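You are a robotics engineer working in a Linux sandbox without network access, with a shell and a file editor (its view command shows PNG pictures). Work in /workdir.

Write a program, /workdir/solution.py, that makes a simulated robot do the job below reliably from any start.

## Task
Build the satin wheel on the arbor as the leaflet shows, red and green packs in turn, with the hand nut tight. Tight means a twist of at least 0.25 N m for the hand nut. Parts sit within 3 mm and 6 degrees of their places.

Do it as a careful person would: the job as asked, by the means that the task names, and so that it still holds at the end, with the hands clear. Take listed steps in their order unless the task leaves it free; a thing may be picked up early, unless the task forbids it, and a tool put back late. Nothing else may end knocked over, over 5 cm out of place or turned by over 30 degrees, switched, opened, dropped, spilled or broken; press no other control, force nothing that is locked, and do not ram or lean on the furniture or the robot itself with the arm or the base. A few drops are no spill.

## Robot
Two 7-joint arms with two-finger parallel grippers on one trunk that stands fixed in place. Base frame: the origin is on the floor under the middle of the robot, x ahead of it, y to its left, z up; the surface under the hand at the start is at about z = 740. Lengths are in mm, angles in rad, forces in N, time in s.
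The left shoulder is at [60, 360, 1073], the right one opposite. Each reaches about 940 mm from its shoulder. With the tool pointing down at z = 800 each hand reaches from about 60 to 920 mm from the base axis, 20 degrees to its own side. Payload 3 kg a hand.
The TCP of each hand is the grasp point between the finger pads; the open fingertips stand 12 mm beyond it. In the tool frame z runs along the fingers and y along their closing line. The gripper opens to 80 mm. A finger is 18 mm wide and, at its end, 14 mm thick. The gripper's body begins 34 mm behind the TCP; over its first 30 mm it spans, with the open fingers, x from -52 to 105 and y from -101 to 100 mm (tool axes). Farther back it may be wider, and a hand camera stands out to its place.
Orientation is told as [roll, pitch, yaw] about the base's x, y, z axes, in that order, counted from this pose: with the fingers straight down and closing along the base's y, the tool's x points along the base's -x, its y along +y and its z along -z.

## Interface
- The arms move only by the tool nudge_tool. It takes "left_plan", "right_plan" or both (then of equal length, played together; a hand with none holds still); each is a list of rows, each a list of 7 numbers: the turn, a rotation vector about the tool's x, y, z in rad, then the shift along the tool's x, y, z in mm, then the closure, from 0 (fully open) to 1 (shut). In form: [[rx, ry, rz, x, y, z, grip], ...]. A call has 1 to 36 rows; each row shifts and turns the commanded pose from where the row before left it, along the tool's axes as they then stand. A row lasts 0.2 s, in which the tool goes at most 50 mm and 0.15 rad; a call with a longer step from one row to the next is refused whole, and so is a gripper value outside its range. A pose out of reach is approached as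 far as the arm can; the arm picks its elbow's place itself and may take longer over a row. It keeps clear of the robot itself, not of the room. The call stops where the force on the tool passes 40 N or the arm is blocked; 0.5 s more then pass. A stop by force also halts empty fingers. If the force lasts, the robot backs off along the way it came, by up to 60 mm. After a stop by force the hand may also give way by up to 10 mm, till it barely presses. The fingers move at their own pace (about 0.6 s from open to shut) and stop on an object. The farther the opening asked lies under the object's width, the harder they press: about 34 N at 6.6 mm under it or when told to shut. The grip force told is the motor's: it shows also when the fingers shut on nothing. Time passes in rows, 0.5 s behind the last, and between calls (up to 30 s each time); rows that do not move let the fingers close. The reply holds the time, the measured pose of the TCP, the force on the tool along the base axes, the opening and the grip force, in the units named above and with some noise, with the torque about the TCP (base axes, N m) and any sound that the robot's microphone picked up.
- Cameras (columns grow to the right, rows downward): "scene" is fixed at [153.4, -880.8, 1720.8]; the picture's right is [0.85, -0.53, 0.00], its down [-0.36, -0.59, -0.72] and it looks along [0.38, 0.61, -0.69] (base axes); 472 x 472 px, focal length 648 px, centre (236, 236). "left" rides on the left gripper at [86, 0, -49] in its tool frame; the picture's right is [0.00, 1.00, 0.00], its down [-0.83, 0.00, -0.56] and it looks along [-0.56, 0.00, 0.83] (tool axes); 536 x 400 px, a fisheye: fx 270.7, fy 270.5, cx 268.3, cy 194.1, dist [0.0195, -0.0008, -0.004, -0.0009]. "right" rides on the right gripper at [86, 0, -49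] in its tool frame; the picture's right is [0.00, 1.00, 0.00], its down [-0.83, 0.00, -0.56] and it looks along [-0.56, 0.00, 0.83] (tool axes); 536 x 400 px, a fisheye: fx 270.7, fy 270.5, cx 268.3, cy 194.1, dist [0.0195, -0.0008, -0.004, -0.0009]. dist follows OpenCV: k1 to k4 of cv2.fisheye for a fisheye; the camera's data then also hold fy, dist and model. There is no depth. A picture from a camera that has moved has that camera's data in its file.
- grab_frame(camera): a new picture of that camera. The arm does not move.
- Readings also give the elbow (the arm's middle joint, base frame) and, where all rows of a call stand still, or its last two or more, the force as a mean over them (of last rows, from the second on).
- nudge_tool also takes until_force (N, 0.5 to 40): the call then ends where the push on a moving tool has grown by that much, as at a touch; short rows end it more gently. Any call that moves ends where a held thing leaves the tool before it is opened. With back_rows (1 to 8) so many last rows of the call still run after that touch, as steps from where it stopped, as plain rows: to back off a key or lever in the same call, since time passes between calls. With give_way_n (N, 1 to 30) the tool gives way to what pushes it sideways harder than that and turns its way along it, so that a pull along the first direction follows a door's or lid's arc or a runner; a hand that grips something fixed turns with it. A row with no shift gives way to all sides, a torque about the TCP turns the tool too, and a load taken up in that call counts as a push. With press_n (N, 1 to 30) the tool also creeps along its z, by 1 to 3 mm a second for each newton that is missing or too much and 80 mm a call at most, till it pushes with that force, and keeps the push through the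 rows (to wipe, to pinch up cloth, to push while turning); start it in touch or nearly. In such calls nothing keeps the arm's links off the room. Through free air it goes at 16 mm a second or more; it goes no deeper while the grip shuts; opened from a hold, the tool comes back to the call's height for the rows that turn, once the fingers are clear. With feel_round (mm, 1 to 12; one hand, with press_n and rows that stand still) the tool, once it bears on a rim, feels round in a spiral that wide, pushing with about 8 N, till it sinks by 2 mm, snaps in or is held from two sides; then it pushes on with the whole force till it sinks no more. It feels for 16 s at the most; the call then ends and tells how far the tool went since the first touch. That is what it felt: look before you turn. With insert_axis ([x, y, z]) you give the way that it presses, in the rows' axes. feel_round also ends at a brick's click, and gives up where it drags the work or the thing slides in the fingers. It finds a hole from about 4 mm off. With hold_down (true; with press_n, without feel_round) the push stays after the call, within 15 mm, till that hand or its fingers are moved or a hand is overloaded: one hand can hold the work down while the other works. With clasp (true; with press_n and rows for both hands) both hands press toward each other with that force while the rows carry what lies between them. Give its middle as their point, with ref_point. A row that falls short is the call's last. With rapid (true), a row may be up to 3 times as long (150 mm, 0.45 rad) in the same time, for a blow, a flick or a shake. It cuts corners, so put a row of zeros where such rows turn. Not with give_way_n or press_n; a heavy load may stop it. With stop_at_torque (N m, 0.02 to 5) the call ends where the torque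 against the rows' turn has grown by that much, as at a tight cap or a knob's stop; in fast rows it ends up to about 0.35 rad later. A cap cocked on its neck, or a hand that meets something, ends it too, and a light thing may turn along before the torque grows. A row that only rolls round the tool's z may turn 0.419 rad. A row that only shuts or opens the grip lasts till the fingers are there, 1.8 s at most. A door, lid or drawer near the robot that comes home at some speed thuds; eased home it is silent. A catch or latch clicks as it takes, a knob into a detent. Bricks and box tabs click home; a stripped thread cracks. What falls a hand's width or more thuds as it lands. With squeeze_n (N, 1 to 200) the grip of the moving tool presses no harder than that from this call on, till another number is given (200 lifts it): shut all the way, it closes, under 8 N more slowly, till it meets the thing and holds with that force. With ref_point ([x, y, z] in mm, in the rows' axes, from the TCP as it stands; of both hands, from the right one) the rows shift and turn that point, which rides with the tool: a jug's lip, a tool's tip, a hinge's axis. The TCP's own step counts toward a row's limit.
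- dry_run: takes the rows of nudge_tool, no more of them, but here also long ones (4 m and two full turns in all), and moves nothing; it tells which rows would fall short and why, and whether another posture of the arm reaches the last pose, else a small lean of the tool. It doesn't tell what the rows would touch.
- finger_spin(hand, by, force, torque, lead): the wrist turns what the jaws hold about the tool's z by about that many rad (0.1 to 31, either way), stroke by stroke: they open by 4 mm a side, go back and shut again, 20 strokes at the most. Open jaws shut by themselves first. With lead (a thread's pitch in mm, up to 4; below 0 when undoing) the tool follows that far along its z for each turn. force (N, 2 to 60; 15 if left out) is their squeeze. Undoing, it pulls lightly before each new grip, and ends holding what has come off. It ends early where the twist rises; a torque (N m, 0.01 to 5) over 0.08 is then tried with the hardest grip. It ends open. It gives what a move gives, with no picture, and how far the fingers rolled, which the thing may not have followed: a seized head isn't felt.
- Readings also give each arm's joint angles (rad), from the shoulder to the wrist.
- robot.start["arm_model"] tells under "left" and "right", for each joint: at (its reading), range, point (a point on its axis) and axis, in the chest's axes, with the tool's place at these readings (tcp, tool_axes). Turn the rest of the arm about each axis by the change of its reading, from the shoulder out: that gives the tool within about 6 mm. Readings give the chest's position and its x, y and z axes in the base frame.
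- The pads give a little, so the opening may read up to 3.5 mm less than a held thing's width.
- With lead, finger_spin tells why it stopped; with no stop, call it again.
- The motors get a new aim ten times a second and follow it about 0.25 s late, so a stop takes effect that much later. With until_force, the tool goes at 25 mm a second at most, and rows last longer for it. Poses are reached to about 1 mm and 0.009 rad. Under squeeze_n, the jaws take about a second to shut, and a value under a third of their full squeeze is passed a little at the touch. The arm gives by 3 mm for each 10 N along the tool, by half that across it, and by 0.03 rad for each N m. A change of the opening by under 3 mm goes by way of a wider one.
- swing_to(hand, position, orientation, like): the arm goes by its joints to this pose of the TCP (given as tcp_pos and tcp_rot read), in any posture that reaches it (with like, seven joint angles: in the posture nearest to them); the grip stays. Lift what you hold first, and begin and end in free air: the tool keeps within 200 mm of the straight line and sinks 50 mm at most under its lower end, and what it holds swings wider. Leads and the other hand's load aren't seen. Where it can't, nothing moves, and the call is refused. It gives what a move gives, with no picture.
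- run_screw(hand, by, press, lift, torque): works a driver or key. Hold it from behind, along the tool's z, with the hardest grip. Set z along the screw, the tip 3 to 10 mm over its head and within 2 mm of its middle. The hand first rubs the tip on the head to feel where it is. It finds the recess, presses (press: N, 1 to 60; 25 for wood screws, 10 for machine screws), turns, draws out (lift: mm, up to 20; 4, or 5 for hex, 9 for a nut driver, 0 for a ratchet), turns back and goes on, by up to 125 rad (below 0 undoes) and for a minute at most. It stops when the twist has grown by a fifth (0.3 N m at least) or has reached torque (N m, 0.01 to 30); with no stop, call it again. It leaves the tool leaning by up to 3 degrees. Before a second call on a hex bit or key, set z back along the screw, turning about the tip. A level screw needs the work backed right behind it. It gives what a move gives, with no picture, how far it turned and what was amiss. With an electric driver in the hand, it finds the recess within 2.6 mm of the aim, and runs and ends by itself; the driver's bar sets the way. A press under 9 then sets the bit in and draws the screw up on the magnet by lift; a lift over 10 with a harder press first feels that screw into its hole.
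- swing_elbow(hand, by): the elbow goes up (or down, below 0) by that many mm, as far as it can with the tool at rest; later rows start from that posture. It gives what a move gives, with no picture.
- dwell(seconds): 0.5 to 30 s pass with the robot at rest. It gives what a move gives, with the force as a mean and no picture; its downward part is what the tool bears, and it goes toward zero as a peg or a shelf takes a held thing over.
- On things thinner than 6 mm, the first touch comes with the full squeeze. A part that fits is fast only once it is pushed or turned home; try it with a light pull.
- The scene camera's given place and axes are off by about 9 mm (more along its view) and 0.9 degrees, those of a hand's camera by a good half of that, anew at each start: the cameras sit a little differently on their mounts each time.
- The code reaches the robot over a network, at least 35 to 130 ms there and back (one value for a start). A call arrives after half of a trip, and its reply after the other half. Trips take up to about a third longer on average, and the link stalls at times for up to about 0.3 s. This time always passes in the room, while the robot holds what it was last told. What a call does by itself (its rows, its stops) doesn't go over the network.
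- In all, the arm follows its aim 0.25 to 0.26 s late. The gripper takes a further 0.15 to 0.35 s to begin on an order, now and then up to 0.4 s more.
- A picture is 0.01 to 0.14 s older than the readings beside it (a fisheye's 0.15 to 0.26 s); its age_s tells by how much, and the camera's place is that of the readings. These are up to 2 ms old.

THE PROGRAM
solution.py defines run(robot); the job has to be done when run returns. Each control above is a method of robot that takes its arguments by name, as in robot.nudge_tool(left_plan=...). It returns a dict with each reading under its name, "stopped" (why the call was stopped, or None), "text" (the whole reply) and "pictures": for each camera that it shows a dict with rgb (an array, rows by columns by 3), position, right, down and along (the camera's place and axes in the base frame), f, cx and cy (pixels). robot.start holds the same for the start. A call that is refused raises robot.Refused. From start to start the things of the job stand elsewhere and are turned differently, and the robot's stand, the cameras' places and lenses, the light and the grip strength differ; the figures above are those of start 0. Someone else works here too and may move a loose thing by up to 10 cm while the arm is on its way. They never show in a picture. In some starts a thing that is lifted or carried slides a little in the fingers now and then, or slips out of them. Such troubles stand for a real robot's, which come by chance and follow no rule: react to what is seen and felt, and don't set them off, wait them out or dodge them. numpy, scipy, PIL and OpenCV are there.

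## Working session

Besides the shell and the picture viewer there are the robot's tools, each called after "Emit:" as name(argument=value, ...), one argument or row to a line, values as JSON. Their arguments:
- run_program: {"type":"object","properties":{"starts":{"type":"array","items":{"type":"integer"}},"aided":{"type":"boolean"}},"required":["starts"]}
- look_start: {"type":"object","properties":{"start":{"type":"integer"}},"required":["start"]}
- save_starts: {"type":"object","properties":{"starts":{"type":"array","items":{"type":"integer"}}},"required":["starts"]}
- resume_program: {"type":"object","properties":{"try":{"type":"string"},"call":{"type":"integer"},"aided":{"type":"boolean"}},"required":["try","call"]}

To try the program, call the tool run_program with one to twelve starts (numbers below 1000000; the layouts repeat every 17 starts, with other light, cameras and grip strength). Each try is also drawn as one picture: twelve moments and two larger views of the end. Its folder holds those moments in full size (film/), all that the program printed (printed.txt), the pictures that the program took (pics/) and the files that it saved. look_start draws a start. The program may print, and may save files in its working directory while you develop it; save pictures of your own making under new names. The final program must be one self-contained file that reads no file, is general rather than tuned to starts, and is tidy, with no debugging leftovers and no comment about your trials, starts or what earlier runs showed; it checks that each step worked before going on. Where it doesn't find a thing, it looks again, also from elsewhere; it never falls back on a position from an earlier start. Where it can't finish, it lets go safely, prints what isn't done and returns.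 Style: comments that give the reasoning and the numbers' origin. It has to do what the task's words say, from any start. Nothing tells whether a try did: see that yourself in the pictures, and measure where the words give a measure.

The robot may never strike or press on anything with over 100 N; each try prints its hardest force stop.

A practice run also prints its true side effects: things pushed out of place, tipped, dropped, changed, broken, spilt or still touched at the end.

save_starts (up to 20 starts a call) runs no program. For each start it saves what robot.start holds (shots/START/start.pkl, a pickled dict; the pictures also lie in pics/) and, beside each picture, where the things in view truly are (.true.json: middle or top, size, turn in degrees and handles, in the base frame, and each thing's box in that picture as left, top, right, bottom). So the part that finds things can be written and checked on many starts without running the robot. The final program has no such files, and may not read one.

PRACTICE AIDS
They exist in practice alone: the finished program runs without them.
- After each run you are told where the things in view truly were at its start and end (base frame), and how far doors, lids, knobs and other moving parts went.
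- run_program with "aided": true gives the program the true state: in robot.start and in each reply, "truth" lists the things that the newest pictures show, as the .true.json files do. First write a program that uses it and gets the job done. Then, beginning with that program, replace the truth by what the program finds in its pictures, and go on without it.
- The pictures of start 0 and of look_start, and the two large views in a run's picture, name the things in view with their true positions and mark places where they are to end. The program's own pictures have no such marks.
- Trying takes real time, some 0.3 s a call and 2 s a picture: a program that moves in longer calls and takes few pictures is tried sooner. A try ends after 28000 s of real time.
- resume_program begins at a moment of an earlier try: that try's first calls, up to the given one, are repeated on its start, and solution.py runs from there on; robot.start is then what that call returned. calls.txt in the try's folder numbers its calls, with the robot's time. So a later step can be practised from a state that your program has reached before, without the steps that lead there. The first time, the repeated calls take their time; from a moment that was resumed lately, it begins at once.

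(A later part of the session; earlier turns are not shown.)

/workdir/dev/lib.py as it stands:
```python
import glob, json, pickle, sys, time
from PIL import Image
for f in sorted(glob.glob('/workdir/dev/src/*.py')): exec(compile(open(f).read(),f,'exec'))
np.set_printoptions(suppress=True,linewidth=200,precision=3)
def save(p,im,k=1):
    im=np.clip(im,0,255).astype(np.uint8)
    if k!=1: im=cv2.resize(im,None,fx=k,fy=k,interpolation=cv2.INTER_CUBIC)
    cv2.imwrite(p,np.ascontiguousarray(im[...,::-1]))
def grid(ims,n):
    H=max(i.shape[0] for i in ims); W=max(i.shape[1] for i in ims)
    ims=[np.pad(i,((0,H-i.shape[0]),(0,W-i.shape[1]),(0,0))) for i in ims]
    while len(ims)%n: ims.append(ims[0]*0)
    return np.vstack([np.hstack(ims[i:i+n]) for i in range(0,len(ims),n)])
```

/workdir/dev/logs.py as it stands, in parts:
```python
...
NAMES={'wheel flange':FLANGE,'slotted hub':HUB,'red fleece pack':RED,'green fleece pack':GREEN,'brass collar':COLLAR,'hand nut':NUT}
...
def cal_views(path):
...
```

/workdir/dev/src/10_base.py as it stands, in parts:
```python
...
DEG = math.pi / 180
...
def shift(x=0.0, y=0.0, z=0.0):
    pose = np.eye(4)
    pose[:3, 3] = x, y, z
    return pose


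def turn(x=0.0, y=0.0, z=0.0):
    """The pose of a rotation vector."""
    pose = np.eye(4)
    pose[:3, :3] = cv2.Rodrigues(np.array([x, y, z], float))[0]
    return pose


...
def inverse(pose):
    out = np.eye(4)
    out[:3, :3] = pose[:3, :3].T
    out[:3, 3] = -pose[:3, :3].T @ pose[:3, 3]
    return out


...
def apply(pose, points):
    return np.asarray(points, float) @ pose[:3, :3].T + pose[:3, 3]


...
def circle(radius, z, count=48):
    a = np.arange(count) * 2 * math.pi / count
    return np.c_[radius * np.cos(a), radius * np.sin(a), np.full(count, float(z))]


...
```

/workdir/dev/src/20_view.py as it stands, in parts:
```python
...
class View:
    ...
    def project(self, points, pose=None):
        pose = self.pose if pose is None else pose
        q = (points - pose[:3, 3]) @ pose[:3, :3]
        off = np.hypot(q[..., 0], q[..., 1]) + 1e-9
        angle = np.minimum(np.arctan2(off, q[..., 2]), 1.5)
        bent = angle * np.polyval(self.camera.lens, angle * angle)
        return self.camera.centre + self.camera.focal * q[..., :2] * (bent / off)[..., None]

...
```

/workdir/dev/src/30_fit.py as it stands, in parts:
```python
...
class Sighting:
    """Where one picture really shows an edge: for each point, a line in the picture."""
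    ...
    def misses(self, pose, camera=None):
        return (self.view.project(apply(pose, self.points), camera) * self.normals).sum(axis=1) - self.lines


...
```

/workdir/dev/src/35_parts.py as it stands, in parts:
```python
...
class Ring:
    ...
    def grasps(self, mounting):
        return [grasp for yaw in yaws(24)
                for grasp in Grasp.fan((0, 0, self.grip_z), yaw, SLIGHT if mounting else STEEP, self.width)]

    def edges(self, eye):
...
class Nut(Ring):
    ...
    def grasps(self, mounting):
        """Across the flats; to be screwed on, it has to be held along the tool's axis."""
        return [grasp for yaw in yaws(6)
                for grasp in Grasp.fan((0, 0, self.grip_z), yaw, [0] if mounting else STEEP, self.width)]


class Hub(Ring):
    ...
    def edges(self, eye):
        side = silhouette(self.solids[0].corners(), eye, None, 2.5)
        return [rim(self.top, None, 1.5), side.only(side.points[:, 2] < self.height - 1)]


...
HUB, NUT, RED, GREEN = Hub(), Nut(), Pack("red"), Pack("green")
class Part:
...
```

```bash
cd /workdir; grep -E "^(PLAN|TURN|SETBACK|   fit|STOCK)|dry" runs/010_start5/debug.txt | cut -c1-175 | sed 's/  */ /g' | head -130
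```

```text
STOCK [('fla', 488, -50, 745, 0), ('red', 590, 495, 760, 0), ('hub', 783, 121, 760, 0), ('red', 810, 412, 759, 0), ('red', 745, 221, 760, 0), ('gre', 803, -242, 759, 0), ('fla
PLAN flange [491. 142. 745.] right mount [670. 30. 785.] slot None w 58 74 tilt 0 0
 fit take flange 0.85 moved [ 0.1 -0.8 0. 0. 0. 2. ] [490.9 141.5 745. ] yaw 2.0 lean 0.0 ERR [-0.1 -0.5 -0. ] dyaw 0.0 tilt 0
 fit check_load flange 0.77 moved [-0.1 0.3 -0.2 -1.1 -0.3 -0. ] [669.9 30.3 891.4] yaw 0.2 lean 1.1 ERR [-0.1 0.3 -0.6] dyaw 0.0 tilt 0
 fit check_load flange 0.78 moved [-0.1 0.6 -0.3 -1. -0.2 -0. ] [669.9 30.5 891.3] yaw 0.2 lean 1.0 ERR [-0.1 0.5 -0.7] dyaw 0.0 tilt 0
 fit check_load flange 0.78 moved [-0.1 0.6 4.7 -1. -0.2 -0. ] [669.9 30.5 891.3] yaw 0.2 lean 1.0 ERR [-0.1 0.5 -0.7] dyaw 0.0 tilt 0
 fit check_load flange 0.78 moved [-0.7 2.6 2.1 10.1 2.8 -0. ] [669.9 30.5 891.3] yaw 0.2 lean 1.0 ERR [-0.1 0.5 -0.7] dyaw 0.0 tilt 0
 fit check_load flange 0.78 moved [ 0.4 -1.5 1.7 -12. -3.2 -0. ] [669.9 30.5 891.2] yaw 0.2 lean 1.0 ERR [-0.1 0.5 -0.8] dyaw 0.0 tilt 0
 fit find_on_arbor flange 0.59 moved [-0.3 0.3 -1. -0.9 -0.3 1.3] [669.6 30.4 789. ] yaw 1.6 lean 0.9 ERR [-0.4 0.4 -1. ] dyaw 0.0 tilt 0
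 fit find_on_arbor flange 0.56 moved [-0.2 0.2 -8.5 -0.9 -0.6 0.8] [669.7 30.3 789.5] yaw 1.1 lean 1.1 ERR [-0.3 0.3 -0.5] dyaw 0.0 tilt 0
 fit find_on_arbor flange 0.22 moved [-0.3 -0.1 -4.2 0.2 0.3 0.6] [669.7 29.9 801.8] yaw 0.8 lean 0.4 ERR [-0.3 -0.1 11.8] dyaw 0.0 tilt 0
 fit find_on_arbor flange 0.16 moved [-0.3 -0. -4.7 0.1 -0.3 -0.4] [669.7 30. 809.3] yaw -0.1 lean 0.3 ERR [-0.3 -0. 19.3] dyaw 0.0 tilt 0
 fit find_on_arbor flange 0.09 moved [-0.1 0. 1. -0.4 -0.5 -1. ] [669.8 30. 823. ] yaw -0.7 lean 0.7 ERR [-0.2 0. 33. ] dyaw 0.0 tilt 0
 fit find_on_arbor flange 0.04 moved [-0.3 0. -0.7 -0.4 -0.3 0.4] [669.7 30.1 829.3] yaw 0.7 lean 0.5 ERR [-0.3 0.1 39.3] dyaw 0.0 tilt 0
SETBACK the flange is not seen on its seat ['run', 'run', 'build', 'advance', 'mount']
 fit find_on_arbor flange 0.7 moved [-0. 0.3 0.5 0.4 -1.3 2.3] [669.9 30.3 790.5] yaw 2.6 lean 1.3 ERR [-0.1 0.3 0.5] dyaw 0.0 tilt 0
STOCK [('fla', 488, -50, 745, 0), ('red', 590, 495, 759, 0), ('red', 810, 412, 759, 0), ('han', 543, -153, 753, 0), ('bra', 665, 183, 746, 0), ('red', 746, 221, 759, 0), ('hub
PLAN hub [783. 121. 760.] left mount [670. 30. 795.] slot None w 58 74 tilt 0 0
 fit take hub 0.96 moved [ 0.2 -0.1 -0. -0. -0. 0. ] [783. 121.3 760. ] yaw -8.3 lean 0.0 ERR [-0. 0.3 -0. ] dyaw -0.3 tilt 0
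 fit check_load hub 0.4 moved [-0.1 0. -0.3 0. 0.7 -0. ] [669.6 29.4 906.5] yaw -89.3 lean 0.8 ERR [-0.4 0.4 3.5] dyaw -0.3 tilt 1
 fit check_load hub 0.6 moved [-0.9 0.2 -3. 0. 4.2 -0. ] [669.9 29. 903.8] yaw -89.3 lean 4.1 ERR [-0.1 -0. 0.8] dyaw -0.3 tilt 1
 fit check_load hub 0.97 moved [ 0.4 0.2 1.5 0.1 -0.2 0. ] [669.8 29.2 903.3] yaw -89.3 lean 0.6 ERR [-0.2 0.2 0.3] dyaw -0.3 tilt 1
 fit check_load hub 0.55 moved [ 6.5 0.3 -0.4 0. -4.2 0.1] [669.9 28.1 903.8] yaw -89.2 lean 7.1 ERR [-0.1 -0.9 0.8] dyaw -0.2 tilt 1
 fit check_load hub 0.97 moved [-7.2 0.2 -0.6 0.1 11.3 0. ] [669.8 29.2 903.3] yaw -89.3 lean 0.6 ERR [-0.2 0.2 0.3] dyaw -0.3 tilt 1
 fit find_on_arbor hub 0.93 moved [-0.2 0.4 0.5 -0.2 0.2 -0.1] [669.8 30.4 815.5] yaw 0.2 lean 0.2 ERR [-0.2 0.4 0.5] dyaw 0.2 tilt 0
PLAN red pack [746. 221. 759.] left mount [670. -18. 795.] slot 6 w 16.0 32.0 tilt 0 0
 fit take red pack 0.59 moved [ 0.6 -0.2 0. 0. -0. 0.4] [746.1 220.2 759.5] yaw -31.0 lean 0.0 ERR [ 0.1 0.2 -0.5] dyaw 0.0 tilt 0
 fit check_load red pack 0.51 moved [ 0.3 0. 0.4 -0. -0.2 0. ] [669.6 -18. 867.4] yaw -89.6 lean 0.5 ERR [0.6 0. 0.4] dyaw 0.4 tilt 0
 fit check_load red pack 0.52 moved [ 1.3 0. -0.1 0.1 -0.6 0.3] [669.6 -18.9 866.9] yaw -89.3 lean 0.9 ERR [ 0.6 -0.9 -0.1] dyaw 0.7 tilt 0
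 fit check_load red pack 0.48 moved [ 2.1 0. 4. -0.2 -3.2 -0. ] [669.7 -18.7 866. ] yaw -89.6 lean 3.4 ERR [ 0.7 -0.7 -1. ] dyaw 0.4 tilt 0
 fit check_load red pack 0.33 moved [ 6.4 0.1 -1.2 0.3 -6. 0.1] [669.6 -19.1 864.4] yaw -89.5 lean 5.3 ERR [ 0.6 -1.1 -2.6] dyaw 0.5 tilt 0
 fit check_load red pack 0.54 moved [ 0.4 -0.2 -1.8 0. -0.3 0.8] [669.4 -21.4 862.3] yaw -88.9 lean 12.0 ERR [ 0.4 -3.4 -4.7] dyaw 1.1 tilt 0
 fit read_wheel hub 0.98 moved [ 0. 0.3 0. -0. -0. 0.5] [670. 30.3 815. ] yaw 0.3 lean 0.0 ERR [0. 0.3 0. ] dyaw 0.3 tilt 0
 fit read_wheel hub 1.0 moved [-0.1 0.1 0. -0. -0. -0.4] [670. 30.4 815. ] yaw 0.4 lean 0.0 ERR [-0. 0.4 0. ] dyaw 0.4 tilt 0
 fit find_on_arbor red pack 0.64 moved [-0.1 0. -0.6 0.1 0.4 0. ] [670.3 -17.5 813.9] yaw -89.6 lean 0.4 ERR [ 0.3 -0.5 -0.1] dyaw 0.4 tilt 1
PLAN red pack [590. 495. 759.] left mount [718. 31. 795.] slot 0 w 16.0 32.0 tilt 0 0
 fit take red pack 0.45 moved [ 0.5 1.2 -0. 0. -0. -0.6] [591.6 494.3 759.5] yaw -90.1 lean 0.0 ERR [-0.4 0.3 -0.5] dyaw -0.1 tilt 0
 fit check_load red pack 0.7 moved [ 0.2 -0. 0.3 -0. -0.1 0. ] [716.5 29.9 868.4] yaw 0.2 lean 0.5 ERR [-0.5 -0.1 0.4] dyaw 0.2 tilt 0
 fit check_load red pack 0.58 moved [ 1.3 0.1 -0.1 -0. -0.4 0.5] [717.5 30. 867.9] yaw 0.7 lean 0.9 ERR [ 0.5 -0. -0.1] dyaw 0.7 tilt 0
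 fit check_load red pack 0.46 moved [ 3.3 0.2 3.1 -0.1 -4.9 0.2] [717.9 30.1 866.1] yaw 0.4 lean 5.3 ERR [ 0.9 0.1 -1.9] dyaw 0.4 tilt 0
 fit check_load red pack 0.38 moved [ 8.1 0.1 -1.1 0.2 -7.2 0.1] [718.9 29.9 865.2] yaw 0.3 lean 3.8 ERR [ 1.9 -0.1 -2.8] dyaw 0.3 tilt 0
 fit check_load red pack 0.53 moved [ 1.8 -0.1 -3. 0. -2.1 0.9] [720.9 29.7 862.4] yaw 1.1 lean 14.0 ERR [ 3.9 -0.3 -5.6] dyaw 1.1 tilt 0
 fit read_wheel hub 0.95 moved [-0.1 -0.2 0. 0. -0. -0.1] [669.9 30.2 815. ] yaw 0.5 lean 0.0 ERR [-0.1 0.2 0. ] dyaw 0.5 tilt 0
 fit read_wheel hub 0.99 moved [ 0.3 0.1 -0. -0. -0. -0.3] [670.2 30.3 815. ] yaw 0.6 lean 0.0 ERR [ 0.2 0.3 -0. ] dyaw -0.4 tilt 0
 fit find_on_arbor red pack 0.63 moved [-0.1 -0. -1.4 0.3 0.7 -0.2] [718.1 30.7 813.1] yaw 0.5 lean 0.8 ERR [ 0.1 0.7 -0.9] dyaw -0.5 tilt 1
PLAN red pack [466. 172. 759.] right mount [670. 78. 795.] slot 2 w 16.0 32.0 tilt 0 0
 fit take red pack 0.63 moved [-0.1 -0.2 -0. 0. -0. -0.6] [466.5 172. 759.5] yaw 23.8 lean 0.0 ERR [-0.5 -0. -0.5] dyaw -0.2 tilt 0
 fit check_load red pack 0.43 moved [ 0.1 0. 0.2 -0. 0. -0. ] [670.8 77.6 869.3] yaw 90.5 lean 0.3 ERR [-0.2 -0.4 0.3] dyaw -0.5 tilt 0
 fit check_load red pack 0.63 moved [ 2.9 0.3 -1.1 0.1 -0.8 -0.6] [670.5 80.1 868.1] yaw 90.0 lean 0.9 ERR [-0.5 2.1 -0.9] dyaw -1.0 tilt 0
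 fit check_load red pack 0.51 moved [ 4.4 0.4 2.6 0.1 -4.3 -0.6] [670.5 80.4 866.8] yaw 90.0 lean 4.3 ERR [-0.5 2.4 -2.2] dyaw -1.0 tilt 0
 fit check_load red pack 0.61 moved [ 8.7 0.3 0.9 0. -12. -0.5] [670.5 79.3 868.5] yaw 90.0 lean 0.7 ERR [-0.5 1.3 -0.5] dyaw -1.0 tilt 0
 fit check_load red pack 0.51 moved [-0.7 0.4 -0.8 0.1 3.4 -0.6] [670.4 81.2 865.3] yaw 90.0 lean 8.1 ERR [-0.6 3.2 -3.7] dyaw -1.0 tilt 0
 fit read_wheel hub 0.94 moved [ 0.3 -0.3 -0. 0. -0. -1.2] [670.5 30.1 815. ] yaw 0.5 lean 0.0 ERR [ 0.5 0.1 -0. ] dyaw -0.5 tilt 0
 fit read_wheel hub 0.95 moved [-0.3 0.2 -0. 0. -0. -0.3] [670.2 30.3 815. ] yaw 0.7 lean 0.0 ERR [ 0.2 0.3 -0. ] dyaw -0.3 tilt 0
 fit find_on_arbor red pack 0.64 moved [ 0. 0.1 -0.8 -0.3 0.3 0.1] [669.4 78.2 813.7] yaw 90.8 lean 0.4 ERR [-0.6 0.2 -0.3] dyaw -0.2 tilt 2
PLAN red pack [810. 412. 759.] left mount [622. 30. 795.] slot 4 w 16.0 32.0 tilt 0 0
 fit take red pack 0.65 moved [-0.1 -0.6 -0. -0. -0. -0. ] [810.7 411.6 759.5] yaw 54.7 lean 0.0 ERR [-0.3 -0.4 -0.5] dyaw 0.7 tilt 0
 fit check_load red pack 0.57 moved [ 0.5 0. 0.5 -0. -0.5 0. ] [621.6 29.8 867.3] yaw -179.0 lean 0.2 ERR [-0.4 -0.2 0.3] dyaw 0.0 tilt 0
 fit check_load red pack 0.67 moved [ 2.2 0. -0.2 -0.2 -1. 0.2] [620.1 29.7 866.5] yaw -178.8 lean 0.7 ERR [-1.9 -0.3 -0.5] dyaw 0.2 tilt 0
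 fit check_load red pack 0.25 moved [ 3.4 -0. -0. 0.3 -1.3 0.2] [619. 29.8 861.7] yaw -178.8 lean 1.1 ERR [-3. -0.2 -5.3] dyaw 0.2 tilt 0
 fit check_load red pack 0.24 moved [ 2.8 -0.1 -0.8 0.1 -3.4 0.2] [623.2 29.9 865.1] yaw -178.8 lean 8.3 ERR [ 1.2 -0.1 -1.9] dyaw 0.2 tilt 0
 fit check_load red pack 0.5 moved [-1.7 -0.1 0.6 -0.3 6. 0.3] [618.8 29.7 864.4] yaw -178.7 lean 5.2 ERR [-3.2 -0.3 -2.6] dyaw 0.3 tilt 0
 fit read_wheel hub 0.99 moved [ 0.1 0. 0. -0. 0. 0.4] [670.3 30.3 815. ] yaw 1.0 lean 0.0 ERR [0.3 0.3 0. ] dyaw -0.0 tilt 0
 fit read_wheel hub 1.0 moved [ 0.1 0. 0. -0. 0. 0.5] [670.3 30.3 815. ] yaw 0.8 lean 0.0 ERR [0.3 0.3 0. ] dyaw -0.2 tilt 0
 fit find_on_arbor red pack 0.62 moved [ 0.1 -0. -0.9 -0.1 0.3 0.1] [622.3 29.6 813.6] yaw -179.1 lean 0.3 ERR [ 0.3 -0.4 -0.4] dyaw -0.1 tilt 1
PLAN green pack [ 795. -329. 759.] right mount [636. 64. 795.] slot 3 w 16.0 32.0 tilt 0 0
 fit take green pack 0.46 moved [-0. -0.2 -0. -0. -0. -0.3] [ 795.4 -328.9 759.5] yaw 48.8 lean 0.0 ERR [-0.6 -0.9 -0.5] dyaw -0.2 tilt 0
 fit check_load green pack 0.45 moved [-0.1 0. 0. 0. 0. -0. ] [634.5 64.6 866. ] yaw 136.1 lean 0.4 ERR [ 0.5 -0.4 0. ] dyaw 0.1 tilt 1
 fit check_load green pack 0.69 moved [ 3.3 0.5 -1.4 0.3 -1.1 -0.6] [632.1 66.4 864.6] yaw 135.4 lean 0.9 ERR [-1.9 1.4 -1.4] dyaw -0.6 tilt 1
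 fit check_load green pack 0.58 moved [ 5.1 0.5 2.1 0.4 -4.5 -0.6] [631.6 66.9 863.1] yaw 135.5 lean 4.3 ERR [-2.4 1.9 -2.9] dyaw -0.5 tilt 1
 fit check_load green pack 0.65 moved [ 7.8 0.5 1.1 0.3 -11.9 -0.4] [633.6 65. 865.6] yaw 135.6 lean 0.2 ERR [-0.4 0. -0.4] dyaw -0.4 tilt 1
 fit check_load green pack 0.57 moved [-0.5 0.6 -1.5 0.3 2.8 -0.6] [631.2 67.2 861.7] yaw 135.6 lean 8.5 ERR [-2.8 2.2 -4.3] dyaw -0.4 tilt 1
 fit read_wheel hub 0.98 moved [-0.1 -0.1 0. 0. 0. 0.6] [670.3 30.2 815. ] yaw 0.5 lean 0.0 ERR [0.3 0.2 0. ] dyaw -0.5 tilt 0
 fit read_wheel hub 0.96 moved [-0.5 -0.1 0. 0. 0. 0.6] [669.7 30.1 815. ] yaw 0.4 lean 0.0 ERR [-0.3 0.1 0. ] dyaw 0.4 tilt 0
 fit find_on_arbor green pack 0.66 moved [-0.1 0. -0.6 0.1 0.3 -0.1] [635.7 63.7 813.9] yaw 135.3 lean 0.3 ERR [-0.3 -0.3 -0.1] dyaw 0.3 tilt 1
PLAN green pack [ 493. -252. 759.] left mount [636. -4. 795.] slot 5 w 16.0 32.0 tilt 0 0
 fit take green pack 0.45 moved [ 0.6 0.5 -0. 0. -0. 0.1] [ 493.7 -252.6 759.5] yaw -70.7 lean 0.0 ERR [-0.3 0.4 -0.5] dyaw 0.3 tilt 0
 fit check_load green pack 0.31 moved [ 0.1 0. 0.2 -0. -0.2 0. ] [637.4 -3.8 867.6] yaw -134.7 lean 0.2 ERR [ 0.4 0.2 -0.4] dyaw 0.3 tilt 1
 fit check_load green pack 0.39 moved [ 1.2 0. -0.3 -0.2 -0.5 0.2] [636.8 -4.6 867.1] yaw -134.5 lean 0.6 ERR [-0.2 -0.6 -0.9] dyaw 0.5 tilt 1
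 fit check_load green pack 0.26 moved [ 3.5 0.1 3.2 -0.2 -3.7 0.2] [636. -5.4 865.5] yaw -134.6 lean 3.7 ERR [-1. -1.4 -2.5] dyaw 0.4 tilt 1
 fit check_load green pack 0.11 moved [-0.2 -0.1 -0.8 -0. -1.5 0.1] [639.9 -1.2 866.1] yaw -134.7 lean 9.9 ERR [ 2.9 2.8 -1.9] dyaw 0.3 tilt 1
 fit check_load green pack 0.23 moved [-1.1 -0. -0.8 -0. 2.8 0.5] [635.4 -5.9 863.7] yaw -134.3 lean 8.7 ERR [-1.6 -1.9 -4.3] dyaw 0.7 tilt 1
SETBACK the green pack has shifted in the fingers ['run', 'build', 'advance', 'mount', 'check_load']
 fit read_wheel hub 0.93 moved [-0.1 0.3 -0. -0. -0. -0. ] [669.6 30.4 815. ] yaw 0.5 lean 0.0 ERR [-0.4 0.4 -0. ] dyaw 0.5 tilt 0
 fit find_on_arbor green pack 0.0 moved [0. 0. 0. 0. 0. 0.] [703.1 64.5 814.5] yaw 45.5 lean 0.0 ERR [67.1 0.5 0.5] dyaw -89.5 tilt 1
 fit find_on_arbor green pack 0.0 moved [0. 0. 0. 0. 0. 0.] [703.1 64.5 822.5] yaw 45.5 lean 0.0 ERR [67.1 0.5 8.5] dyaw -89.5 tilt 1
 fit find_on_arbor green pack 0.0 moved [0. 0. 0. 0. 0. 0.] [703.1 64.5 830.5] yaw 45.5 lean 0.0 ERR [67.1 0.5 16.5] dyaw -89.5 tilt 1
 fit find_on_arbor green pack 0.0 moved [0. 0. 0. 0. 0. 0.] [703.1 64.5 838.5] yaw 45.5 lean 0.0 ERR [67.1 0.5 24.5] dyaw -89.5 tilt 1
 fit find_on_arbor green pack 0.0 moved [0. 0. 0. 0. 0. 0.] [703.1 64.5 846.5] yaw 45.5 lean 0.0 ERR [67.1 0.5 32.5] dyaw -89.5 tilt 1
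 fit find_on_arbor green pack 0.0 moved [0. 0. 0. 0. 0. 0.] [703.1 64.5 854.5] yaw 45.5 lean 0.0 ERR [67.1 0.5 40.5] dyaw -89.5 tilt 1
 fit find_on_arbor green pack 0.0 moved [0. 0. 0. 0. 0. 0.] [636.1 -3.7 814.5] yaw -134.5 lean 0.0 ERR [ 0.1 -67.7 0.5] dyaw 90.5 tilt 1
 fit find_on_arbor green pack 0.0 moved [0. 0. 0. 0. 0. 0.] [636.1 -3.7 822.5] yaw -134.5 lean 0.0 ERR [ 0.1 -67.7 8.5] dyaw 90.5 tilt 1
 fit find_on_arbor green pack 0.0 moved [0. 0. 0. 0. 0. 0.] [636.1 -3.7 830.5] yaw -134.5 lean 0.0 ERR [ 0.1 -67.7 16.5] dyaw 90.5 tilt 1
 fit find_on_arbor green pack 0.0 moved [0. 0. 0. 0. 0. 0.] [636.1 -3.7 838.5] yaw -134.5 lean 0.0 ERR [ 0.1 -67.7 24.5] dyaw 90.5 tilt 1
 fit find_on_arbor green pack 0.0 moved [0. 0. 0. 0. 0. 0.] [636.1 -3.7 846.5] yaw -134.5 lean 0.0 ERR [ 0.1 -67.7 32.5] dyaw 90.5 tilt 1
 fit find_on_arbor green pack 0.0 moved [0. 0. 0. 0. 0. 0.] [636.1 -3.7 854.5] yaw -134.5 lean 0.0 ERR [ 0.1 -67.7 40.5] dyaw 90.5 tilt 1
 fit find_on_arbor green pack 0.0 moved [0. 0. 0. 0. 0. 0.] [703.7 -3.1 814.5] yaw -44.5 lean 0.0 ERR [ 67.7 -67.1 0.5] dyaw -179.5 tilt 1
 fit find_on_arbor green pack 0.01 moved [-0. 0. -3.8 -0.1 0. 0.4] [703.8 -3. 818.7] yaw -44.1 lean 0.1 ERR [ 67.8 -67. 4.7] dyaw -179.1 tilt 1
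 fit find_on_arbor green pack 0.03 moved [-0. -0. 1.1 0. -0. -1.2] [703.7 -3.1 831.6] yaw -45.6 lean 0.0 ERR [ 67.7 -67.1 17.6] dyaw 179.4 tilt 1
 fit find_on_arbor green pack 0.01 moved [-0. 0. -0.7 -0. 0. 0.4] [703.7 -3.1 837.8] yaw -44.1 lean 0.0 ERR [ 67.7 -67.1 23.8] dyaw -179.1 tilt 1
 fit find_on_arbor green pack 0.03 moved [-0. 0. -4.9 -0.4 0.4 -5.6] [703.9 -3. 841.6] yaw -50.1 lean 0.6 ERR [ 67.9 -67. 27.6] dyaw 174.9 tilt 1
 fit find_on_arbor green pack 0.07 moved [ 0.2 0.1 1.4 0.2 -0.2 -6.8] [703.9 -3.1 855.9] yaw -51.3 lean 0.3 ERR [ 67.9 -67.1 41.9] dyaw 173.7 tilt 1
STOCK [('fla', 488, -50, 745, 0), ('bra', 665, 183, 746, 0), ('han', 543, -154, 753, 0), ('gre', 803, -242, 760, 0), ('gre', 705, -100, 759, 0), ('gre', 493, -253, 760, 0)] ra
PLAN green pack [ 493. -253. 760.] left mount [636. -4. 795.] slot 5 w 16.0 32.0 tilt 0 0
 fit take green pack 0.45 moved [ 0.2 0.7 -0. 0. -0. 0.5] [ 493.9 -253.2 759.5] yaw -70.8 lean 0.0 ERR [-0.1 0.8 -0.5] dyaw 0.2 tilt 0
SETBACK the green pack is not where it was seen ['run', 'build', 'advance', '_tk', 'take']
 fit read_wheel hub 0.91 moved [ 0.2 -0. 0. -0. -0. 0.1] [669.8 30.4 815. ] yaw 0.6 lean 0.0 ERR [-0.2 0.4 0. ] dyaw 0.6 tilt 0
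 fit find_on_arbor green pack 0.0 moved [0. 0. 0. 0. 0. 0.] [703.2 64.6 814.5] yaw 45.6 lean 0.0 ERR [67.2 0.6 0.5] dyaw -89.4 tilt 1
 fit find_on_arbor green pack 0.0 moved [0. 0. 0. 0. 0. 0.] [703.2 64.6 822.5] yaw 45.6 lean 0.0 ERR [67.2 0.6 8.5] dyaw -89.4 tilt 1
 fit find_on_arbor green pack 0.0 moved [0. 0. 0. 0. 0. 0.] [703.2 64.6 830.5] yaw 45.6 lean 0.0 ERR [67.2 0.6 16.5] dyaw -89.4 tilt 1
 fit find_on_arbor green pack 0.0 moved [0. 0. 0. 0. 0. 0.] [703.2 64.6 838.5] yaw 45.6 lean 0.0 ERR [67.2 0.6 24.5] dyaw -89.4 tilt 1
 fit find_on_arbor green pack 0.0 moved [0. 0. 0. 0. 0. 0.] [703.2 64.6 846.5] yaw 45.6 lean 0.0 ERR [67.2 0.6 32.5] dyaw -89.4 tilt 1
 fit find_on_arbor green pack 0.0 moved [0. 0. 0. 0. 0. 0.] [703.2 64.6 854.5] yaw 45.6 lean 0.0 ERR [67.2 0.6 40.5] dyaw -89.4 tilt 1
 fit find_on_arbor green pack 0.0 moved [0. 0. 0. 0. 0. 0.] [636.4 -3.8 814.5] yaw -134.4 lean 0.0 ERR [ 0.4 -67.8 0.5] dyaw 90.6 tilt 1
 fit find_on_arbor green pack 0.0 moved [0. 0. 0. 0. 0. 0.] [636.4 -3.8 822.5] yaw -134.4 lean 0.0 ERR [ 0.4 -67.8 8.5] dyaw 90.6 tilt 1
 fit find_on_arbor green pack 0.0 moved [0. 0. 0. 0. 0. 0.] [636.4 -3.8 830.5] yaw -134.4 lean 0.0 ERR [ 0.4 -67.8 16.5] dyaw 90.6 tilt 1
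 fit find_on_arbor green pack 0.0 moved [0. 0. 0. 0. 0. 0.] [636.4 -3.8 838.5] yaw -134.4 lean 0.0 ERR [ 0.4 -67.8 24.5] dyaw 90.6 tilt 1
 fit find_on_arbor green pack 0.0 moved [0. 0. 0. 0. 0. 0.] [636.4 -3.8 846.5] yaw -134.4 lean 0.0 ERR [ 0.4 -67.8 32.5] dyaw 90.6 tilt 1
 fit find_on_arbor green pack 0.0 moved [0. 0. 0. 0. 0. 0.] [636.4 -3.8 854.5] yaw -134.4 lean 0.0 ERR [ 0.4 -67.8 40.5] dyaw 90.6 tilt 1
 fit find_on_arbor green pack 0.0 moved [0. 0. 0. 0. 0. 0.] [704. -3. 814.5] yaw -44.4 lean 0.0 ERR [ 68. -67. 0.5] dyaw -179.4 tilt 1
 fit find_on_arbor green pack 0.0 moved [0. 0. 0. 0. 0. 0.] [704. -3. 822.5] yaw -44.4 lean 0.0 ERR [ 68. -67. 8.5] dyaw -179.4 tilt 1
 fit find_on_arbor green pack 0.03 moved [ 0. -0. 2.2 0. -0. -0.9] [704. -3.1 832.7] yaw -45.2 lean 0.1 ERR [ 68. -67.1 18.7] dyaw 179.8 tilt 1
 fit find_on_arbor green pack 0.02 moved [-0. 0. 0.3 -0.1 0.2 -1.8] [704.1 -3. 838.8] yaw -46.2 lean 0.3 ERR [ 68.1 -67. 24.8] dyaw 178.8 tilt 1
 fit find_on_arbor green pack 0.03 moved [-0. 0. -3.9 -0.3 0.3 -2.1] [704.1 -3. 842.6] yaw -46.5 lean 0.4 ERR [ 68.1 -67. 28.6] dyaw 178.5 tilt 1
 fit find_on_arbor green pack 0.08 moved [ 0.1 -0.2 2.2 -0.1 -0.4 -4. ] [703.9 -3.1 856.7] yaw -48.3 lean 0.4 ERR [ 67.9 -67.1 42.7] dyaw 176.7 tilt 1
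STOCK [('fla', 488, -50, 745, 0), ('bra', 665, 183, 746, 0), ('han', 544, -154, 753, 0), ('gre', 804, -242, 759, 0), ('gre', 704, -100, 759, 0), ('gre', 494, -254, 759, 0)] ra
PLAN green pack [ 494. -254. 759.] left mount [636. -4. 795.] slot 5 w 16.0 32.0 tilt 0 0
 fit take green pack 0.46 moved [ 0. 0.3 -0. 0. -0. 0.2] [ 493.8 -253.5 759.5] yaw -70.5 lean 0.0 ERR [-0.2 0.5 -0.5] dyaw 0.5 tilt 0
 fit check_load green pack 0.27 moved [ 0.3 0. 0.5 -0. -0. 0. ] [636.2 -2.9 866.1] yaw -133.9 lean 0.2 ERR [0.2 0.1 0.1] dyaw 0.1 tilt 0
 fit check_load green pack 0.26 moved [ 1.1 0.1 0.2 -0. -0.4 0.2] [635.7 -3.5 865.8] yaw -133.7 lean 0.6 ERR [-0.3 -0.5 -0.2] dyaw 0.3 tilt 0
```

```bash
cd /workdir; cat >> dev/logs.py <<'EOF'
def tpart(t):
    k=NAMES[t['name']]; return Part(k,shift(*t['centre'])@turn(z=t['yaw']*DEG)@shift(z=-k.height/2))
def fits(run):
    """(picture number, who, kind name, share, estimate text) for the fits in a debug log"""
    n=0; out=[]
    for l in open(f'runs/{run}/debug.txt'):
        w=l.split()
        if len(w)>1 and w[1]=='look': n=int(w[0])
        if w and w[0]=='fit' and (not out or out[-1][:2]!=(n,w[1])): out.append((n,w[1],w[2]))
    return out
def near_truth(v,name,dz):
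    c=[t for t in v.truth if name in t['name'] and t['name'] in NAMES]
    return min(c,key=lambda t:np.linalg.norm(np.subtract(t['centre'],v.tool[:3,3]-[0,0,dz]))) if c else None
def crop(v,p,k=4,half=(45,110),draw=True,gain=1.5):
    c=v.project(p.middle); x0,y0=int(c[0]-half[0]),int(c[1]-half[1]); x0=max(0,x0); y0=min(max(0,y0),400-2*half[1])
    im=np.clip(255*(v.rgb[y0:y0+2*half[1],x0:x0+2*half[0]]/255*gain)**0.7,0,255).astype(np.uint8); im=cv2.resize(im,None,fx=k,fy=k,interpolation=cv2.INTER_CUBIC)
    if draw:
        for e in p.kind.edges(apply(inverse(p.pose),v.eye)):
            s=Sighting(v,p.pose,e,[],2); good=s.points[np.abs(s.misses(p.pose))<1.2]
            for pts,col in ((e.points,(255,0,255)),(good,(0,255,255))):
                for q in v.project(apply(p.pose,pts)): cv2.circle(im,tuple(int(x) for x in ((q-[x0,y0]+0.5)*k-0.5).round()),1,col,-1)
    return im
EOF
cat > dev/t18.py <<'EOF'
exec(open('dev/logs.py').read())
run='010_start5'; V,arms,P,out=cal_views('runs/'+run); B={v.n:v for v in V}
F=[f for f in fits(run) if f[1]=='check_load' and f[2] in('red','green')]
ims=[]
for n,who,name in (F[0],F[2],F[5]):
    v=B[n]; p=Part(RED if name=='red' else GREEN,v.tool@inverse(RED.grasps(True)[2].pose))
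    ims+= [crop(v,p,draw=False,half=(45,120)),crop(v,p,half=(45,120))][::1]
save('viz/a.png',grid(ims[:2]+ims[2:3]+ims[4:],5))
EOF
python3 dev/t18.py
```

```text
(no output)
```

View /workdir/viz/a.png

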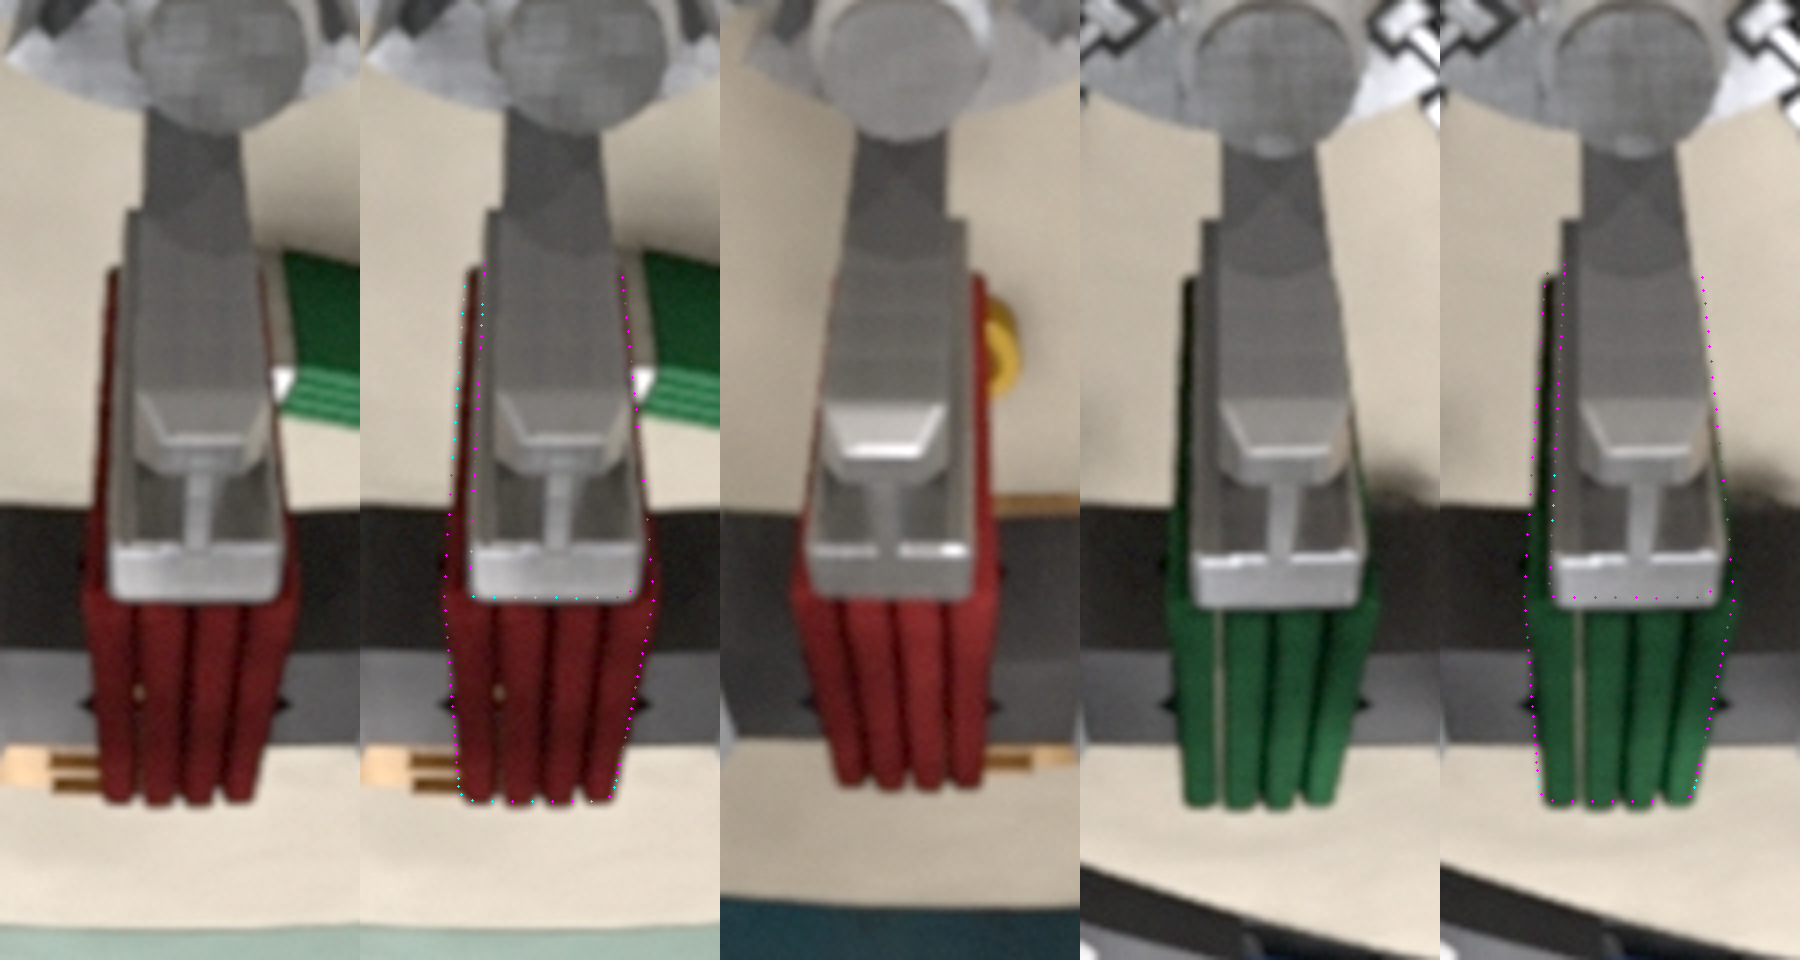

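```bash
cd /workdir; f=runs/010_start10/debug.txt; grep -n -m3 -B7 -E "SETBACK the (left|right) arm" $f | grep -v "fit " | sed 's/  */ /g; s/joints allow a turn about the tool.s z of//' | cut -c1-260; echo; for r in 5 10; do awk '/ look /{first=1} /fit check_load/{if(first){print $3,$4,$5,$(NF-6),$(NF-5),$(NF-4),$(NF-3),$(NF-2),$NF}; first=0}' runs/010_start$r/debug.txt | cut -c1-70 | tr '\n' ';'; echo; done
```

```text
175-177 nudge l 284.1 1 [724.7, 31.6, 828.5] [0.015, 0.008, 0.019] F [-0.4, 0.4, -0.1] w 22.5 ["left : [3.84, -1.92]"]
176-178 nudge l 285.7 5 [721.4, 32.9, 916.4] [0.015, 0.008, 0.019] F [0.4, -0.3, -0.5] w 22.5 ["left : [3.84, -1.92]"]
177-179 look left
180-PLAN red pack [571. 451. 760.] left mount [622. 29. 795.] slot 4 w 16.0 32.0 tilt 0 0
181-180 dry left left hand would fall short: row 12 (row 12: joint 1, 7 at its end (1 is at the shoulder); short by 41.0 mm and 0.017 rad; another posture of the arm reaches the last pose)
182:SETBACK the left arm has no free way ['advance', '_tk', 'take', 'travel', 'route']
--
197-203 look right
198-205 nudge r 318.1 13 [482.4, -428.3, 1009.5] [0.0, 0.004, -0.002] F [0.2, -0.3, -0.6] w 79.3 ["right : [3.142, -3.316]"]
199-206 look right
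200-208 nudge r 320.9 10 [459.4, -520.1, 1052.1] [-0.002, -0.004, 0.002] F [-0.1, 0.0, 0.2] w 79.3 ["right : [3.316, -2.967]"]
201-210 nudge l 325.6 20 [672.9, 33.6, 915.4] [-0.002, -0.003, 1.079] F [-0.1, 0.5, 0.0] w 79.7 ["left : [5.061, -1.047]"]
202-211 look left
203-213 nudge l 332.4 30 [668.5, 25.6, 917.9] [0.0, -0.002, -2.067] F [-0.1, 0.0, -0.2] w 79.7 ["left : [1.92, -4.189]"]
204:SETBACK the left arm did not arrive: out of reach ['look_again', 'look_round_arbor', 'travel', 'route', 'go']
--
212-225 look left
213-227 nudge l 350.6 10 [457.8, 519.4, 1051.1] [0.002, 0.0, 0.004] F [-0.2, 0.3, -0.7] w 79.7 ["left : [2.967, -3.316]"]
214-229 nudge r 354.5 16 [476.4, -129.3, 1006.8] [-0.002, -0.004, 0.004] F [0.0, 0.2, -0.2] w 79.3 ["right : [2.443, -3.84]"]
215-230 look right
216-232 nudge r 357.9 13 [720.3, -129.8, 1007.9] [0.0, 0.004, -0.005] F [-0.8, 0.1, 0.4] w 79.3 ["right : [2.269, -3.665]"]
217-233 look right
218-235 nudge r 361.5 14 [743.7, -433.0, 1011.7] [0.002, 0.003, -0.002] F [-0.7, 0.1, 0.1] w 79.3 ["right : [2.618, -3.142]"]
219:SETBACK the right arm did not arrive: out of reach ['look_again', 'survey', 'travel', 'route', 'go']

flange 0.77 moved [-0.1 0.3 -0.6] dyaw 0.0 0;hub 0.4 moved [-0.4 0.4 3.5] dyaw -0.3 1;red pack 0.51 [0.6 0. 0.4] dyaw 0.4 0;red pack 0.7 [-0.5 -0.1 0.4] dyaw 0.2 0;red pack 0.43 [-0.2 -0.4 0.3] dyaw -0.5 0;red pack 0.57 [-0.4 -0.2 0.3] dyaw 0.0 0;green pack 0.45 -0.4 0. ] dyaw 0.1 1;green pack 0.31 0.4 0.2 -0.4] dyaw 0.3 1;green pack 0.27 [0.2 0.1 0.1] dyaw 0.1 0;green pack 0.23 [0.3 0.7 0.2] dyaw 0.5 2;green pack 0.24 0.8 -0. ] dyaw 0.6 0;
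flange 0.62 moved [-0.4 -0.2 -0.7] dyaw 0.0 0;hub 0.95 moved [-0.2 0.2 0.6] dyaw 0.2 0;red pack 0.94 [-0.3 0.5 0.9] dyaw -0.1 1;red pack 0.69 0.2 0. ] dyaw -0.7 1;red pack 0.92 0.4 0.2 -0.1] dyaw 0.2 1;red pack 0.0 [-7. 3.4 7.9] dyaw 1.1 2;
```

```bash
cd /workdir; f=runs/010_start10/debug.txt; grep -n -m1 -B22 -E "does not come down" $f | sed 's/  */ /g; s/\["[a-z]* joints allow a turn about the tool.s z of[^"]*"//' | cut -c1-230; grep -n -B14 -m1 "^178 " $f | sed 's/  */ /g; s/"[a-z]* joints allow a turn about the tool.s z of[^"]*"//' | cut -c1-330 | grep -v "fit "
```

```text
278-287 nudge l 445.5 6 [616.5, 28.5, 863.3] [0.002, 0.019, -3.119] F [0.3, -0.4, -0.4] w 15.7 {'until_force': 8} ]
279-288 nudge l 447.4 7 [617.2, 28.4, 829.0] [0.0, 0.011, -3.109] F [-4.6, 1.8, 1.6] w 15.7 {'until_force': 10} ]
280-289 nudge l 449.2 1 [617.1, 28.3, 828.8] [0.002, 0.012, -3.109] F [-0.4, -0.4, 0.5] w 22.6 ]
281-290 nudge l 450.8 5 [618.3, 28.7, 918.6] [0.0, 0.012, -3.109] F [0.3, -0.5, 0.5] w 22.6 ]
282-291 look left
283- fit read_wheel hub 0.98 moved [-0.1 0.2 -0. -0. 0. 0.5] [670.7 30.3 815. ] yaw 1.6 lean 0.0 ERR [ 0.7 0.3 -0. ] dyaw -0.4 tilt 0
284- fit find_on_arbor red pack 0.8 moved [ 0.1 0.2 -0.3 -0.4 -0.5 0.1] [623. 28.6 814.2] yaw -178.3 lean 0.6 ERR [-0. -0.4 0.2] dyaw -0.3 tilt 1
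285-PLAN red pack [567. 451. 767.] left restage [390. 60. 740.] slot None w 16.0 32.0 tilt 0 0
286-293 nudge l 457.8 29 [560.8, 452.3, 837.8] [0.002, 0.002, -0.091] F [0.1, -0.2, 0.7] w 31.5 ]
287-294 look left
288- fit take red pack 0.52 moved [ 3.2 -1.2 0. 0. -0. 2.4] [563.7 452. 767.5] yaw 177.3 lean 0.0 ERR [-7.3 -0. 7.5] dyaw 3.3 tilt 0
289-295 nudge l 460.9 12 [558.3, 452.0, 780.8] [-0.005, -0.001, -0.047] F [-0.2, 0.1, 0.3] w 31.5 {'until_force': 10} ]
290-296 nudge l 462.1 1 [557.8, 451.3, 780.8] [-0.005, -0.001, -0.047] F [-0.8, 0.5, -0.3] w 15.6 ]
291-297 nudge l 463.5 4 [558.0, 453.1, 812.2] [0.002, 0.003, -0.047] F [-0.1, -0.5, -0.1] w 15.6 ]
292-299 nudge l 467.6 17 [383.0, 61.3, 802.0] [-0.003, -0.005, -0.522] F [-0.3, 0.3, 0.0] w 15.5 ]
293-300 look left
294- fit check_load red pack 0.0 moved [-0.4 -0. 0.1 -0. 0.1 0. ] [388. 58.4 788.9] yaw 150.1 lean 0.4 ERR [-7. 3.4 7.9] dyaw 1.1 tilt 2
295- fit check_load red pack 0.95 moved [-6. -0.8 -6.8 -1.4 -3.4 -0.6] [394.1 55.2 781.9] yaw 149.5 lean 3.4 ERR [-0.9 0.2 0.9] dyaw 0.5 tilt 2
296- fit check_load red pack 0.95 moved [-6.1 -0.8 -1.9 -1.4 -3.2 -0.6] [394.1 55.2 781.9] yaw 149.5 lean 3.2 ERR [-0.9 0.2 0.9] dyaw 0.5 tilt 2
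297- fit check_load red pack 0.97 moved [-12.7 -0.8 -1.8 -1.4 6.7 -0.3] [394.1 55.3 782. ] yaw 149.7 lean 4.7 ERR [-0.9 0.3 1. ] dyaw 0.7 tilt 2
298- fit check_load red pack 0.95 moved [ 1.5 -0.8 -6.4 -1.4 -14. -0.7] [394. 55.2 781.9] yaw 149.6 lean 2.7 ERR [-1. 0.2 0.9] dyaw 0.6 tilt 2
299-301 nudge l 469.8 6 [378.8, 67.1, 782.0] [-0.017, -0.079, -0.52] F [0.4, -0.5, 0.9] w 15.5 {'until_force': 6} , "stopped in row 6 (left hand): the force on the tool changed by as much as was asked; the commanded pose now lies 
300:SETBACK the red pack does not come down on the table ['run', 'run', 'build', 'advance', 'put_down']
167-169 nudge l 274.2 1 [724.6, 30.6, 880.2] [0.017, 0.014, 0.014] F [0.4, 0.2, -0.1] w 15.5 []
168-170 nudge l 275.2 2 [723.9, 31.7, 870.6] [0.016, 0.014, 0.023] F [0.4, -0.1, -0.6] w 15.5 {'until_force': 8} []
169-171 nudge l 276.2 2 [725.2, 30.4, 872.2] [0.014, 0.001, 0.023] F [0.0, 0.7, 0.4] w 15.5 []
170-172 nudge l 277.2 2 [724.1, 31.3, 870.7] [0.016, 0.012, 0.018] F [-0.9, 0.5, -0.7] w 15.5 []
171-173 nudge l 278.2 2 [724.9, 30.1, 872.1] [0.014, 0.012, 0.018] F [-0.3, -0.2, 0.2] w 15.5 []
172-174 nudge l 279.2 2 [724.9, 30.0, 872.1] [0.014, 0.012, 0.018] F [0.6, -0.5, 0.5] w 15.5 []
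173-175 nudge l 281.0 6 [725.1, 30.6, 862.4] [0.012, 0.004, 0.024] F [-1.5, 0.8, 0.0] w 15.5 {'until_force': 8} []
174-176 nudge l 282.9 7 [724.8, 31.6, 828.8] [0.016, 0.009, 0.017] F [-0.4, 0.1, 0.9] w 15.5 {'until_force': 10} []
175-177 nudge l 284.1 1 [724.7, 31.6, 828.5] [0.015, 0.008, 0.019] F [-0.4, 0.4, -0.1] w 22.5 []
176:178 nudge l 285.7 5 [721.4, 32.9, 916.4] [0.015, 0.008, 0.019] F [0.4, -0.3, -0.5] w 22.5 []
```

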